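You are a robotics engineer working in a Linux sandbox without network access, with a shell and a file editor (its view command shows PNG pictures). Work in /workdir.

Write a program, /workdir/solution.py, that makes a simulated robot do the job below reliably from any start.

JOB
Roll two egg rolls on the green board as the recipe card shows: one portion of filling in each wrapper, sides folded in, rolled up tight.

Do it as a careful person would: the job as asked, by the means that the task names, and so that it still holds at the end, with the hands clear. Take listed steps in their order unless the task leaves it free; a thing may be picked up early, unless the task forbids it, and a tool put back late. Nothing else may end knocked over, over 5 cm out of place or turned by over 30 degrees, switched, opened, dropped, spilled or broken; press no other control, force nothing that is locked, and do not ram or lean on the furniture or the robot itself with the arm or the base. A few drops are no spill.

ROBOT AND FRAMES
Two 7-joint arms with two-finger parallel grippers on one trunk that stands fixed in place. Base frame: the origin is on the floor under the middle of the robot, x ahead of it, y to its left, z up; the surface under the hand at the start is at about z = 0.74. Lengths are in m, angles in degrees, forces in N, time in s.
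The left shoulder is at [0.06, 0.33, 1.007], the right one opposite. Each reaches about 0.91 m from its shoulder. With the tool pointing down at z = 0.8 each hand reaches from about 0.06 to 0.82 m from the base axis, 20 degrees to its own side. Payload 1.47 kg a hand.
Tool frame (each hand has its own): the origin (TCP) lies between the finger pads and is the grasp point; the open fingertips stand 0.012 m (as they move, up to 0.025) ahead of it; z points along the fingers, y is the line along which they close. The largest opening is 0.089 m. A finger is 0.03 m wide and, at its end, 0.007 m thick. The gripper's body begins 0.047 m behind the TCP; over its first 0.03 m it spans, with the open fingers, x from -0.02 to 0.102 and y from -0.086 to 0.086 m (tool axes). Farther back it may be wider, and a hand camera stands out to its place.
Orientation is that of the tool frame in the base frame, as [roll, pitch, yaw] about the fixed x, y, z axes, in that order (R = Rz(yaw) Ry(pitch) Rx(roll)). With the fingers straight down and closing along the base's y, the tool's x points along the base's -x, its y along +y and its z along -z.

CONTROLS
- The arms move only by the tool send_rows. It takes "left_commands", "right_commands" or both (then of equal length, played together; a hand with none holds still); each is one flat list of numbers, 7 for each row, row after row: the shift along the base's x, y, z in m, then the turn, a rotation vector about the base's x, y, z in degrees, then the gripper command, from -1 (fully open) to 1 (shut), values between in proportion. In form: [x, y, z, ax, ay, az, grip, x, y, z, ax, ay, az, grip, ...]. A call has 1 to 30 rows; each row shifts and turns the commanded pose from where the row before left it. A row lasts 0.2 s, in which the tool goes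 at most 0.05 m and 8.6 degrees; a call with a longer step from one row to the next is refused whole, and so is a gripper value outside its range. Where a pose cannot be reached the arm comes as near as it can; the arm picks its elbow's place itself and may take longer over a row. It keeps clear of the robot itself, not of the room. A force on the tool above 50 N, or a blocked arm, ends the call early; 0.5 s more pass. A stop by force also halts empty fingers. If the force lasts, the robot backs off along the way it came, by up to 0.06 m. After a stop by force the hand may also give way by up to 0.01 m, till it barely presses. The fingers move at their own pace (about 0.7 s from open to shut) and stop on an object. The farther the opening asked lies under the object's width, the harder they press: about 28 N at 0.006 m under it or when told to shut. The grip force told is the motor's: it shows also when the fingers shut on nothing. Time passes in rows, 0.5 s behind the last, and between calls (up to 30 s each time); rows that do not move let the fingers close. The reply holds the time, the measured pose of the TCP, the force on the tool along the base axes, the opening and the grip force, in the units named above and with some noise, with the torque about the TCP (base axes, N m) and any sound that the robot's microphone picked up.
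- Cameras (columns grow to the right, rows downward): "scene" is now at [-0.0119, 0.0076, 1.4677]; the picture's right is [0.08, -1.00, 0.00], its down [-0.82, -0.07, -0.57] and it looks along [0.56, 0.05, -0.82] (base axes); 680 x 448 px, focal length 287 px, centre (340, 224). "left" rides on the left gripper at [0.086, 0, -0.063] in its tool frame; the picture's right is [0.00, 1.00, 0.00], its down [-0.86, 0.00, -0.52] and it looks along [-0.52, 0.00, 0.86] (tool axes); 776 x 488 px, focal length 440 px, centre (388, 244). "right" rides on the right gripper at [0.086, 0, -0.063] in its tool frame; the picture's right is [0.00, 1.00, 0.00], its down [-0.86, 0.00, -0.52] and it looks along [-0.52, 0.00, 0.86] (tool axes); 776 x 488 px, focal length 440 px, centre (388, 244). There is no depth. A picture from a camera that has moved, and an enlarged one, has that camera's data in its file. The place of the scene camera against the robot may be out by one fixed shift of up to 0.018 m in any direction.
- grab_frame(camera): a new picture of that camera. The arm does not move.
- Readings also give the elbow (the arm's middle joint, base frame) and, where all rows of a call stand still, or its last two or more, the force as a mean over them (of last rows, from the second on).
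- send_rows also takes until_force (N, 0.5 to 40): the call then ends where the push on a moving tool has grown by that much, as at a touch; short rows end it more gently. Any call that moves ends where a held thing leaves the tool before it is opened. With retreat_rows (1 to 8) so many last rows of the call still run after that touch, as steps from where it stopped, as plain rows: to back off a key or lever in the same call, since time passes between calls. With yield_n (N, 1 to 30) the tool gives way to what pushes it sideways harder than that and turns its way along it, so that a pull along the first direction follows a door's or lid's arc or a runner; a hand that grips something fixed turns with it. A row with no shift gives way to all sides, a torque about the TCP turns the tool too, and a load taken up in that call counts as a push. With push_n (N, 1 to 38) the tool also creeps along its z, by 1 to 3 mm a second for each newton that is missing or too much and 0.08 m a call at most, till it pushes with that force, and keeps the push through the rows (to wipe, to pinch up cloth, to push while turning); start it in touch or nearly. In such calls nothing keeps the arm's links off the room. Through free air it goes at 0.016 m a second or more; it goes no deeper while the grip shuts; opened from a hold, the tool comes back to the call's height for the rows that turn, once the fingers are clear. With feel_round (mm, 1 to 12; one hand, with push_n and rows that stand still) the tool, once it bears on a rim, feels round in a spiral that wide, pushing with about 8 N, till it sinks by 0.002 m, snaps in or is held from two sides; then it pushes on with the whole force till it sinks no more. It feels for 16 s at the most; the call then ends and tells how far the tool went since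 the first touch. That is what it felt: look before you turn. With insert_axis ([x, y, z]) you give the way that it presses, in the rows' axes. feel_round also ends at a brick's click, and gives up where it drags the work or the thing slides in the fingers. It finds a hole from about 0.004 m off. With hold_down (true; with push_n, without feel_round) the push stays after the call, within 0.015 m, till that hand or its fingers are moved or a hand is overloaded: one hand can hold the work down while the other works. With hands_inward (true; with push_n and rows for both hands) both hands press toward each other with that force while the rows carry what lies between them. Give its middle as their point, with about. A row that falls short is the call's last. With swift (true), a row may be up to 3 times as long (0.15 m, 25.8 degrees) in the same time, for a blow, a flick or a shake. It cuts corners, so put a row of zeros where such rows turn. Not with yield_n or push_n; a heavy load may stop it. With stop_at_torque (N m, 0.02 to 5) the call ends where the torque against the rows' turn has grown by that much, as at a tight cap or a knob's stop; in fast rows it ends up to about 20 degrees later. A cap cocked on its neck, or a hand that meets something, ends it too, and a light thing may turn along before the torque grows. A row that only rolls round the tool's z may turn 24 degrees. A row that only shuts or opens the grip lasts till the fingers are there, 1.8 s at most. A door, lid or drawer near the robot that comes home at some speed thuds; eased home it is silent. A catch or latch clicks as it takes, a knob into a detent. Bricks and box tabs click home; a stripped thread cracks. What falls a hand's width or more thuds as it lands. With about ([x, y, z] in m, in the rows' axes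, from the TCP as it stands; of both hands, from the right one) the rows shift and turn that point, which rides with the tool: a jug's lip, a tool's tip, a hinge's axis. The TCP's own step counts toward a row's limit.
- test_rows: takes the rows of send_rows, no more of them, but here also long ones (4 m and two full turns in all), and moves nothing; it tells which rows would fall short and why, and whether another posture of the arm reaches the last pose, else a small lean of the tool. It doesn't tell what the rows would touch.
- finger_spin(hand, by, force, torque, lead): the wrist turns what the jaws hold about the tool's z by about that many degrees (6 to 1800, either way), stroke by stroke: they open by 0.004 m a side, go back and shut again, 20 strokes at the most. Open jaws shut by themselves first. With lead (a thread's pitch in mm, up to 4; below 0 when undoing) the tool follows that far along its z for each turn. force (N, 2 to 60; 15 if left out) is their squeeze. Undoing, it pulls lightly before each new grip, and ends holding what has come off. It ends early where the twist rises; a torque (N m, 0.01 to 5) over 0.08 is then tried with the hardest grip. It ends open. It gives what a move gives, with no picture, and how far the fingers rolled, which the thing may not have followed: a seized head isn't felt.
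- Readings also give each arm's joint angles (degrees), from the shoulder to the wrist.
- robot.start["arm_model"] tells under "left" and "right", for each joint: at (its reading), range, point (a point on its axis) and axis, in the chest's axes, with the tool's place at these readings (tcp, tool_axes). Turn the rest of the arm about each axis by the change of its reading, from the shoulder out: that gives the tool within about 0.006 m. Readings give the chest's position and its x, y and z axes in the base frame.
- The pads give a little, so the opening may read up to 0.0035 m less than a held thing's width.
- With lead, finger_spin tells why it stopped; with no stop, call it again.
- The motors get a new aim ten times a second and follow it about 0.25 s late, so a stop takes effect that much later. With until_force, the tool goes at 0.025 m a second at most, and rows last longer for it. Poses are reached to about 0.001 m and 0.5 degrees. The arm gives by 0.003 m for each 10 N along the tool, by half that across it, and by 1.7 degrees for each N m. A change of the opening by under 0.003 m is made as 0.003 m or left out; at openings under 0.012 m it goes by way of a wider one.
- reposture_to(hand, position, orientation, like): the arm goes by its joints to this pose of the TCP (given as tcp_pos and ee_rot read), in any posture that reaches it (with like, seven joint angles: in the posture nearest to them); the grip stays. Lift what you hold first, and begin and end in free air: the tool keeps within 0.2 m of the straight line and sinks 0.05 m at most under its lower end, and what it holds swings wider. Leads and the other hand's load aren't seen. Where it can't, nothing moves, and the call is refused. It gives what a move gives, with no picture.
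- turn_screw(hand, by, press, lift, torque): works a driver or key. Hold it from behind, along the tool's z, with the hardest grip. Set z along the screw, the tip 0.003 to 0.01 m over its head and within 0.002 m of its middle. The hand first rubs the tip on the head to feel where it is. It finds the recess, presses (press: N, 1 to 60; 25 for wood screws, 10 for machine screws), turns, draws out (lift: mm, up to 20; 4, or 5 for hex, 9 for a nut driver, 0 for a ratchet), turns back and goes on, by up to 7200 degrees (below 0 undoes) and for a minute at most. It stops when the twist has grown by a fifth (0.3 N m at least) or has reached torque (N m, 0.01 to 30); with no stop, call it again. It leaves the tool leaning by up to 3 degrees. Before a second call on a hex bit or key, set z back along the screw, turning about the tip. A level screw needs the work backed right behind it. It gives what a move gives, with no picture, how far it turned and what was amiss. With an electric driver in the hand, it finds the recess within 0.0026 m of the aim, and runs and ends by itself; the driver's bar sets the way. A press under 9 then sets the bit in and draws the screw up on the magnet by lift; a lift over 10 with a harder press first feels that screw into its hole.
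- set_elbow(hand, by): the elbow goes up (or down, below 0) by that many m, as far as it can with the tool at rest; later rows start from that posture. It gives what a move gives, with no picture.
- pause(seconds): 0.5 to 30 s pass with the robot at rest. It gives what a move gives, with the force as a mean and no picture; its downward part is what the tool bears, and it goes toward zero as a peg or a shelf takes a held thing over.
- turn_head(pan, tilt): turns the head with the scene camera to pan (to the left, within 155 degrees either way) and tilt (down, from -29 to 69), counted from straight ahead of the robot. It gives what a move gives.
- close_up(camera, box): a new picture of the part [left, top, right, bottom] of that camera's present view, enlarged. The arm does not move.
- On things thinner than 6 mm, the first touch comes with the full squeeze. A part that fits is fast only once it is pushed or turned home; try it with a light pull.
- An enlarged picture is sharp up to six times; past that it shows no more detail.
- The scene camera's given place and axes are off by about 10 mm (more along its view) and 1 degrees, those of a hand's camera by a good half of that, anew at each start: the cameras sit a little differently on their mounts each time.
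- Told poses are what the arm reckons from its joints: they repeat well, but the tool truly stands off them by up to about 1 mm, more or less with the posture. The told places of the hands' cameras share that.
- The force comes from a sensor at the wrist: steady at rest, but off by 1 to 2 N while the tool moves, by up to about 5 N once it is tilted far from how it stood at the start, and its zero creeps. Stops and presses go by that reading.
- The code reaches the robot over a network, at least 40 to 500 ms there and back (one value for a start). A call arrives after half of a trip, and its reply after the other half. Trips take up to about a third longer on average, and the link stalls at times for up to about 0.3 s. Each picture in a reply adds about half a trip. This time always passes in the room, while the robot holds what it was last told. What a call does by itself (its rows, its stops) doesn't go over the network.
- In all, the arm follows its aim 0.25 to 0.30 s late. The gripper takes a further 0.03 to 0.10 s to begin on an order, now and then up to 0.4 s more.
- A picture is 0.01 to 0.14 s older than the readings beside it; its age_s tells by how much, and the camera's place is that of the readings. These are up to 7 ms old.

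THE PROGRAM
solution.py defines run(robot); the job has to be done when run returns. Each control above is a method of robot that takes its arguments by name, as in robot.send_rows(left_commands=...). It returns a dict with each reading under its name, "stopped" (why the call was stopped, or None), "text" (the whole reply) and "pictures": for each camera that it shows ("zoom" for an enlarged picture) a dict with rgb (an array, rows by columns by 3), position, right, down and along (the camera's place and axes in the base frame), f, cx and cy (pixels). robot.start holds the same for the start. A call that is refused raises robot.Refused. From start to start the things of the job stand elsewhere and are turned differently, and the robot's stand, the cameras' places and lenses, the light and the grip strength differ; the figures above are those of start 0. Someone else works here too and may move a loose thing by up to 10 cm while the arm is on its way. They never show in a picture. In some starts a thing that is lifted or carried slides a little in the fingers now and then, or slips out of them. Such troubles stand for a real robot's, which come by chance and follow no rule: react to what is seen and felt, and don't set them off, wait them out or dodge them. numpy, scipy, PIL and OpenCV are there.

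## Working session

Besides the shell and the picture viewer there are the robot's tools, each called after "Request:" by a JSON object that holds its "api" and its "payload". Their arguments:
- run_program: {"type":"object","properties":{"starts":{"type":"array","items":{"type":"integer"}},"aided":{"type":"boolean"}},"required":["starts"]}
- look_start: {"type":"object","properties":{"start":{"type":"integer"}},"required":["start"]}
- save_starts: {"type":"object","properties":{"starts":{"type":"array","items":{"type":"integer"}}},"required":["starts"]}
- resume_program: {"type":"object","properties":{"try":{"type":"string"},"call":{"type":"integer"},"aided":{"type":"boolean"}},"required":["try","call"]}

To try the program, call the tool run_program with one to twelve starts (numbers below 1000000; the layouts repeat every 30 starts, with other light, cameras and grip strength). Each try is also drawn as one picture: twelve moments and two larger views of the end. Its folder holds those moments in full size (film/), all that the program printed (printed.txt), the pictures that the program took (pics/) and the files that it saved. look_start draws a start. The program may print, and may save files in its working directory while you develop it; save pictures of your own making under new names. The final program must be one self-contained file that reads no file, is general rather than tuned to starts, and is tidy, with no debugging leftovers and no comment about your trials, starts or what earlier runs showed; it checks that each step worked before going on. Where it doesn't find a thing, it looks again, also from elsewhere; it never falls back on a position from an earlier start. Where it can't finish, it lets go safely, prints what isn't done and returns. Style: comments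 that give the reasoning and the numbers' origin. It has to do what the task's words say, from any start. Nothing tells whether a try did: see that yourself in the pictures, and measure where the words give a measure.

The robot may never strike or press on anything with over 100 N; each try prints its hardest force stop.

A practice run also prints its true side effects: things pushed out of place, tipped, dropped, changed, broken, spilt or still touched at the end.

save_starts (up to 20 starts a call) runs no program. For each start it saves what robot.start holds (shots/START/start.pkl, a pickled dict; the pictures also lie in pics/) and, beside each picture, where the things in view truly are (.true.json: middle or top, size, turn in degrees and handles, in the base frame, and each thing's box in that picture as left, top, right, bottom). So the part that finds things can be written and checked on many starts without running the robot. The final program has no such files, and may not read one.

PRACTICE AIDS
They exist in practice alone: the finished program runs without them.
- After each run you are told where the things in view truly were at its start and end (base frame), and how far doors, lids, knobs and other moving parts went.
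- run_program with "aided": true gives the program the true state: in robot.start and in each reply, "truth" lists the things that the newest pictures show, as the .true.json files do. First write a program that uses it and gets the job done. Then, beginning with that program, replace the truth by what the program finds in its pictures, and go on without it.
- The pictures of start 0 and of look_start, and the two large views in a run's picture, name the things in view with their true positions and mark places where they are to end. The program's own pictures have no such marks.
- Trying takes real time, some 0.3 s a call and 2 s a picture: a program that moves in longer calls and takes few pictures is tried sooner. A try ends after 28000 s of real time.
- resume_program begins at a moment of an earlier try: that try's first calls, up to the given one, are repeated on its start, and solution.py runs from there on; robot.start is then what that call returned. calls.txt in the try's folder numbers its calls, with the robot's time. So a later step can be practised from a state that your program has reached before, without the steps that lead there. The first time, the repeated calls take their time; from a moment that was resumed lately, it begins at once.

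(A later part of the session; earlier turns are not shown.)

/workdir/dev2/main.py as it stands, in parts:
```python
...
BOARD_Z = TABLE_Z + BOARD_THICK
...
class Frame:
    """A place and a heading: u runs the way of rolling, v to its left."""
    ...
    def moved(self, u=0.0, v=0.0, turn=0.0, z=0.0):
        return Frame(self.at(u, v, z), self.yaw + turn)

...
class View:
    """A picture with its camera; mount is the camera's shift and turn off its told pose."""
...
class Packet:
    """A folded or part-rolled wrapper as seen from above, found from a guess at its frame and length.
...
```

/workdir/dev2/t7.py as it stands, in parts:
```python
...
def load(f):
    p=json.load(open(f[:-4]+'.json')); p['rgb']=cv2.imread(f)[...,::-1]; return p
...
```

View /tmp/ml.png

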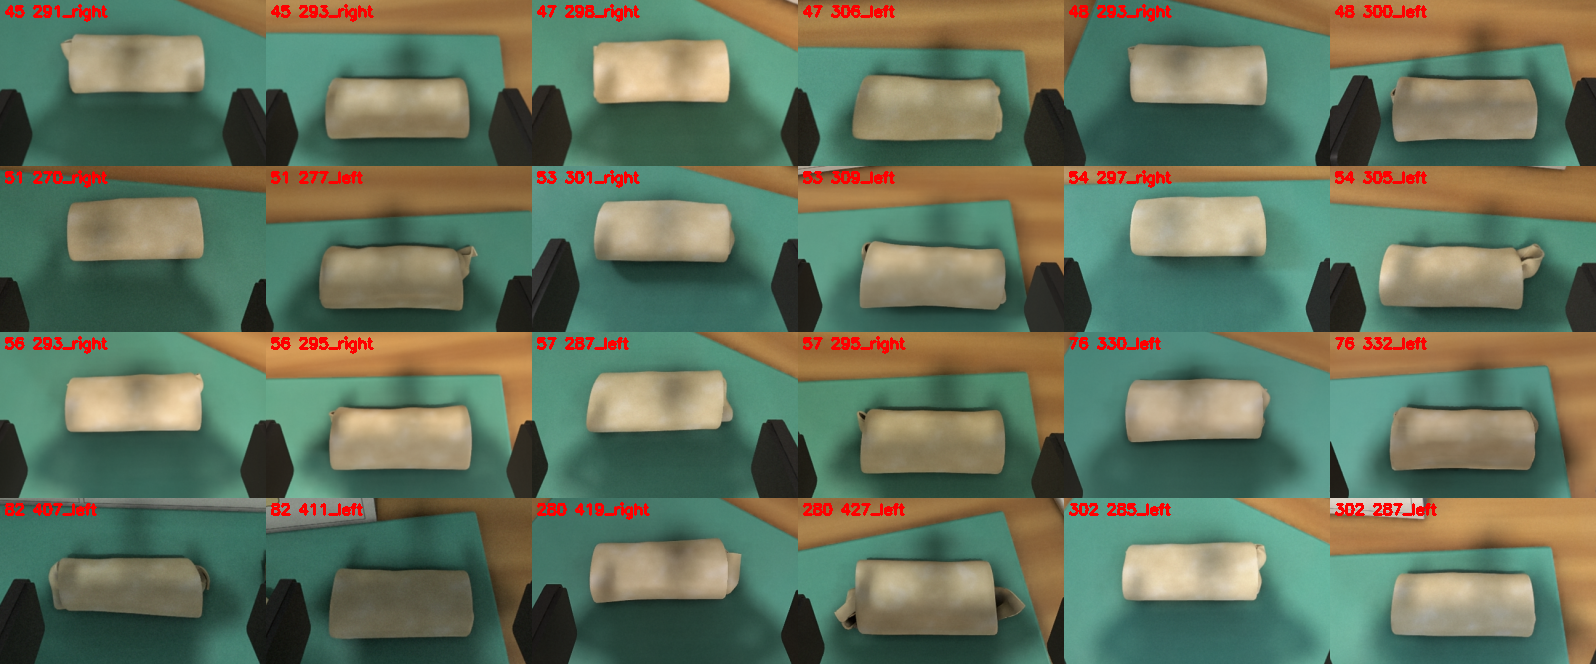

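View /tmp/m82.png

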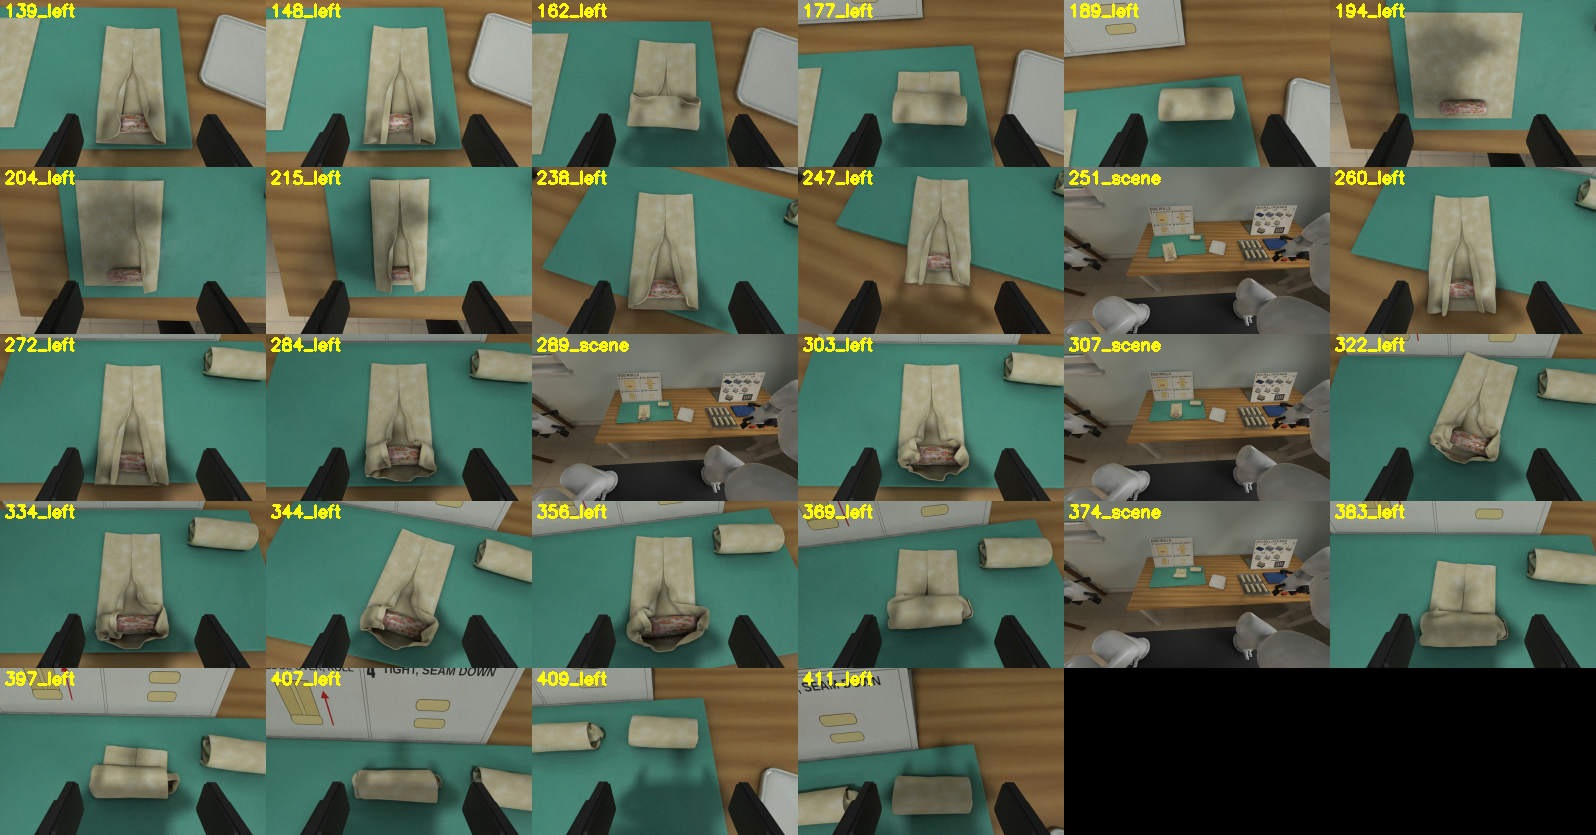

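```bash
cd /workdir/dev2; cat > /tmp/fs3.py <<'PY'
import sys,json,glob,cv2,numpy as np
sys.path.insert(0,'/workdir/dev2')
from main import *
from multiprocessing import Pool
cv2.setNumThreads(1)
def one(d):
    out=[];prev=None
    for f in sorted(glob.glob(d+'/pics/*.json')):
        if 'scene' in f or 'true' in f: continue
        p=json.load(open(f))
        if not (0.99<p['position'][2]<1.025 and -0.96<p['along'][2]<-0.90): continue
        p['rgb']=cv2.imread(f[:-5]+'.png')[...,::-1]
        yaw=np.degrees(np.arctan2(p['right'][0],-p['right'][1]))
        try: k=Packet(View(p),Frame([*p['position'][:2],BOARD_Z],yaw).moved(u=-0.01),prev.length*0.8 if prev and prev.length>0.1 else 0.2)
        except Exception: continue
        if k.length>0.2 and prev is not None and prev.length<0.19: out.append('|')
        if k.length<0.2: out.append('%d%s'%(round(k.length*1000),'*' if 0.063<k.length<0.096 else ''))
        prev=k
    return d.split('/')[-1]+' '+' '.join(out)
ds=sum([sorted(glob.glob('/workdir/runs/%s_*'%r)) for r in sys.argv[1:]],[])
for r in Pool(2).map(one,ds): print(r)
PY
timeout 60 python3 /tmp/fs3.py 127 126 125; cmp ../solution.py ../runs/127_start45/solution.py && echo same127; cmp solution_v14.py ../runs/126_start27/solution.py && echo same126
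```

```text
127_start280 159 159 104 68* 62 64* | 160 160 96 53 65*
127_start302 164 96* 59 | 165 101 56 57
127_start45 152 49 | 150 90* 51
127_start47 152 153 89* 52 | 150 150 87* 57 51
127_start48 157 96* 54
127_start51 155 93* 54 | 150 89* 57 51
127_start53 153 152 94* 52 | 151 148 90* 55 49
127_start54 148 90* 51 | 155 90* 57 49
127_start56 158 95* 54 | 155 97 53 52
127_start57 158 95* 54 | 149 89* 54 52
127_start76 166 97 55 | 165 98 58 54
127_start82 153 90* 54 | 184 | 194 138 138 82* 48 64* 55
126_start27 168 106 112 52 51 | 160 116 82* 50 52
126_start278 159 104 50 50 | 159 104 49 54 51
126_start28 166 107 55 | 163 98 52 54
126_start281 158 93* 57 | 152 92* 54 55
126_start29 160 161 99 52 | 164 163 93* 54 52
126_start304 168 102 51 50 | 164 108 54 53 51
126_start313 157 98 53 | 151 92* 51 51
126_start46 170 154 154 154 119 126 138 141 137 137 137 138 139 140 139 140 140 139 | 159 94* 52
126_start49 155 93* 54 | 157 94* 56 52
126_start50 172 100 53 52 52 | 161 96* 56 53
126_start52 166 99 118 124 124 124 124 123 122 122 85* 81* 88* 90* 94* 89* 86* 89* | 164 100 54 51
126_start55 153 90* 56 | 156 92* 55 55
125_start15 164 107 52 56 | 161 95* 60 56
125_start16 158 94* 49 49 | 164 106 54 49
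125_start17 162 162 96* 56 | 158 158 94* 54 53
125_start18 160 103 54 | 156 92* 47 45 46 48 52
125_start19 
125_start20 164 98 57 | 153 92* 54 56
125_start21 153 91* 55 | 153 93* 53 54
125_start22 163 100 56 | 170 170 113 114 115 115 114 115 112 114 114 124 127 147 149 67* 50
125_start23 150 92* 92* 52 | 150 150 91* 52 50
125_start24 152 90* 52 | 156 92* 54 50
125_start25 163 108 111 74* 59 | 166 97 49 48 58
125_start26 163 107 50 47 47 48 | 158 91* 49 47 49 48
same127
same126
```

```bash
cd /workdir; python3 - <<'PY'
import glob,json,cv2,numpy as np
for d in sorted(glob.glob('runs/127_*')):
    L=[l.split() for l in open(d+'/calls.txt')]
    g=[int(l[0]) for l in L if l[-1]=='grab_frame']
    print(d[9:],np.diff(g)[6:18].tolist())
T=[]
for r in ('76','48'):
    fs=[f for f in sorted(glob.glob(f'runs/127_start{r}/pics/*.png')) if 'scene' not in f][8:16]
    for f in fs:
        im=cv2.resize(cv2.imread(f)[90:430,150:626],(400,286),interpolation=cv2.INTER_AREA); cv2.putText(im,r+' '+f.split('/')[-1][:-4],(4,16),0,.55,(0,0,255),2); T.append(im)
cv2.imwrite('/tmp/m.png',np.vstack([np.hstack(T[i:i+4]) for i in range(0,16,4)]))
PY
```

```text
start280 [3, 3, 15, 2, 3, 2, 29, 2, 2, 19, 10, 10]
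start302 [3, 3, 13, 12, 2, 2, 2, 2, 14, 10, 10, 21]
start45 [3, 3, 13, 12, 2, 2, 2, 2, 12, 10, 10, 22]
start47 [3, 2, 16, 2, 2, 2, 12, 10, 10, 21, 8, 13]
start48 [3, 3, 27, 3, 2, 2, 12, 10, 10, 22, 10, 13]
start51 [3, 3, 13, 3, 2, 2, 12, 10, 10, 21, 8, 13]
start53 [3, 2, 14, 2, 2, 3, 15, 10, 10, 21, 8, 13]
start54 [3, 3, 13, 3, 2, 2, 12, 10, 10, 22, 8, 13]
start56 [3, 3, 13, 12, 2, 2, 2, 2, 13, 10, 10, 21]
start57 [3, 3, 13, 12, 2, 2, 2, 2, 14, 10, 10, 22]
start76 [3, 3, 21, 16, 2, 2, 24, 2, 2, 2, 2, 15]
start82 [3, 3, 15, 12, 3, 2, 2, 2, 12, 10, 10, 22]
```

View /tmp/m.png

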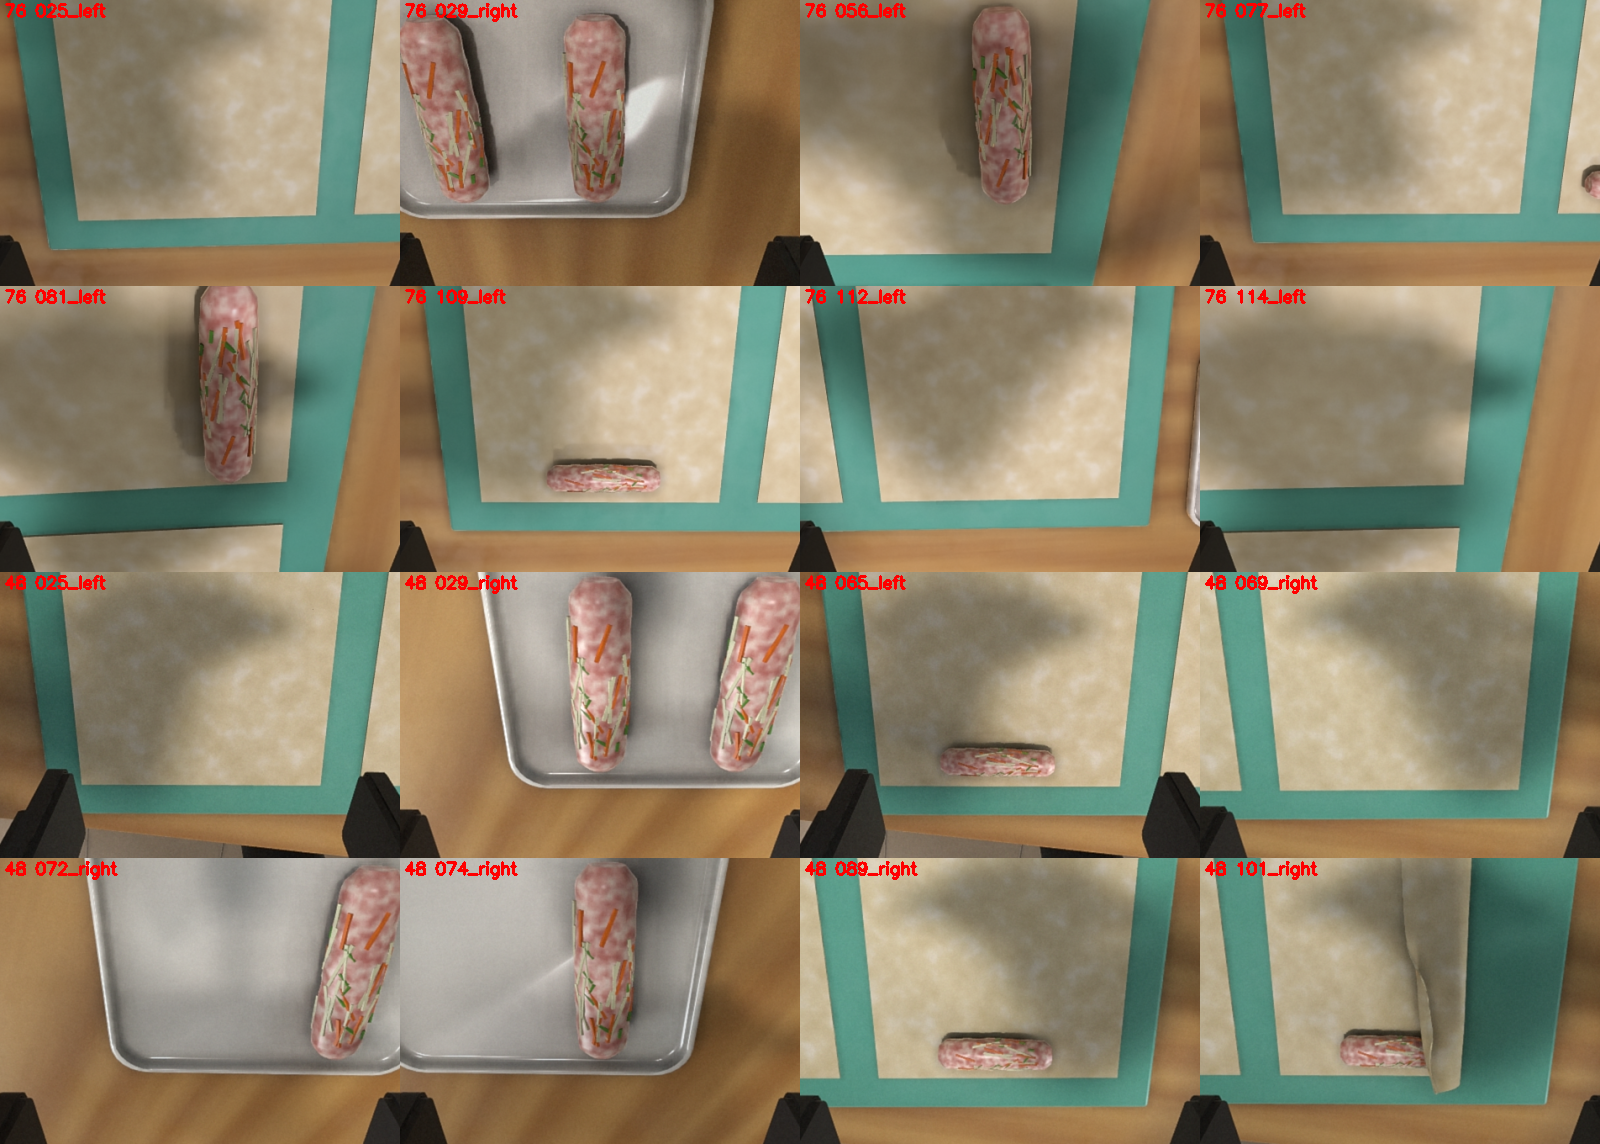

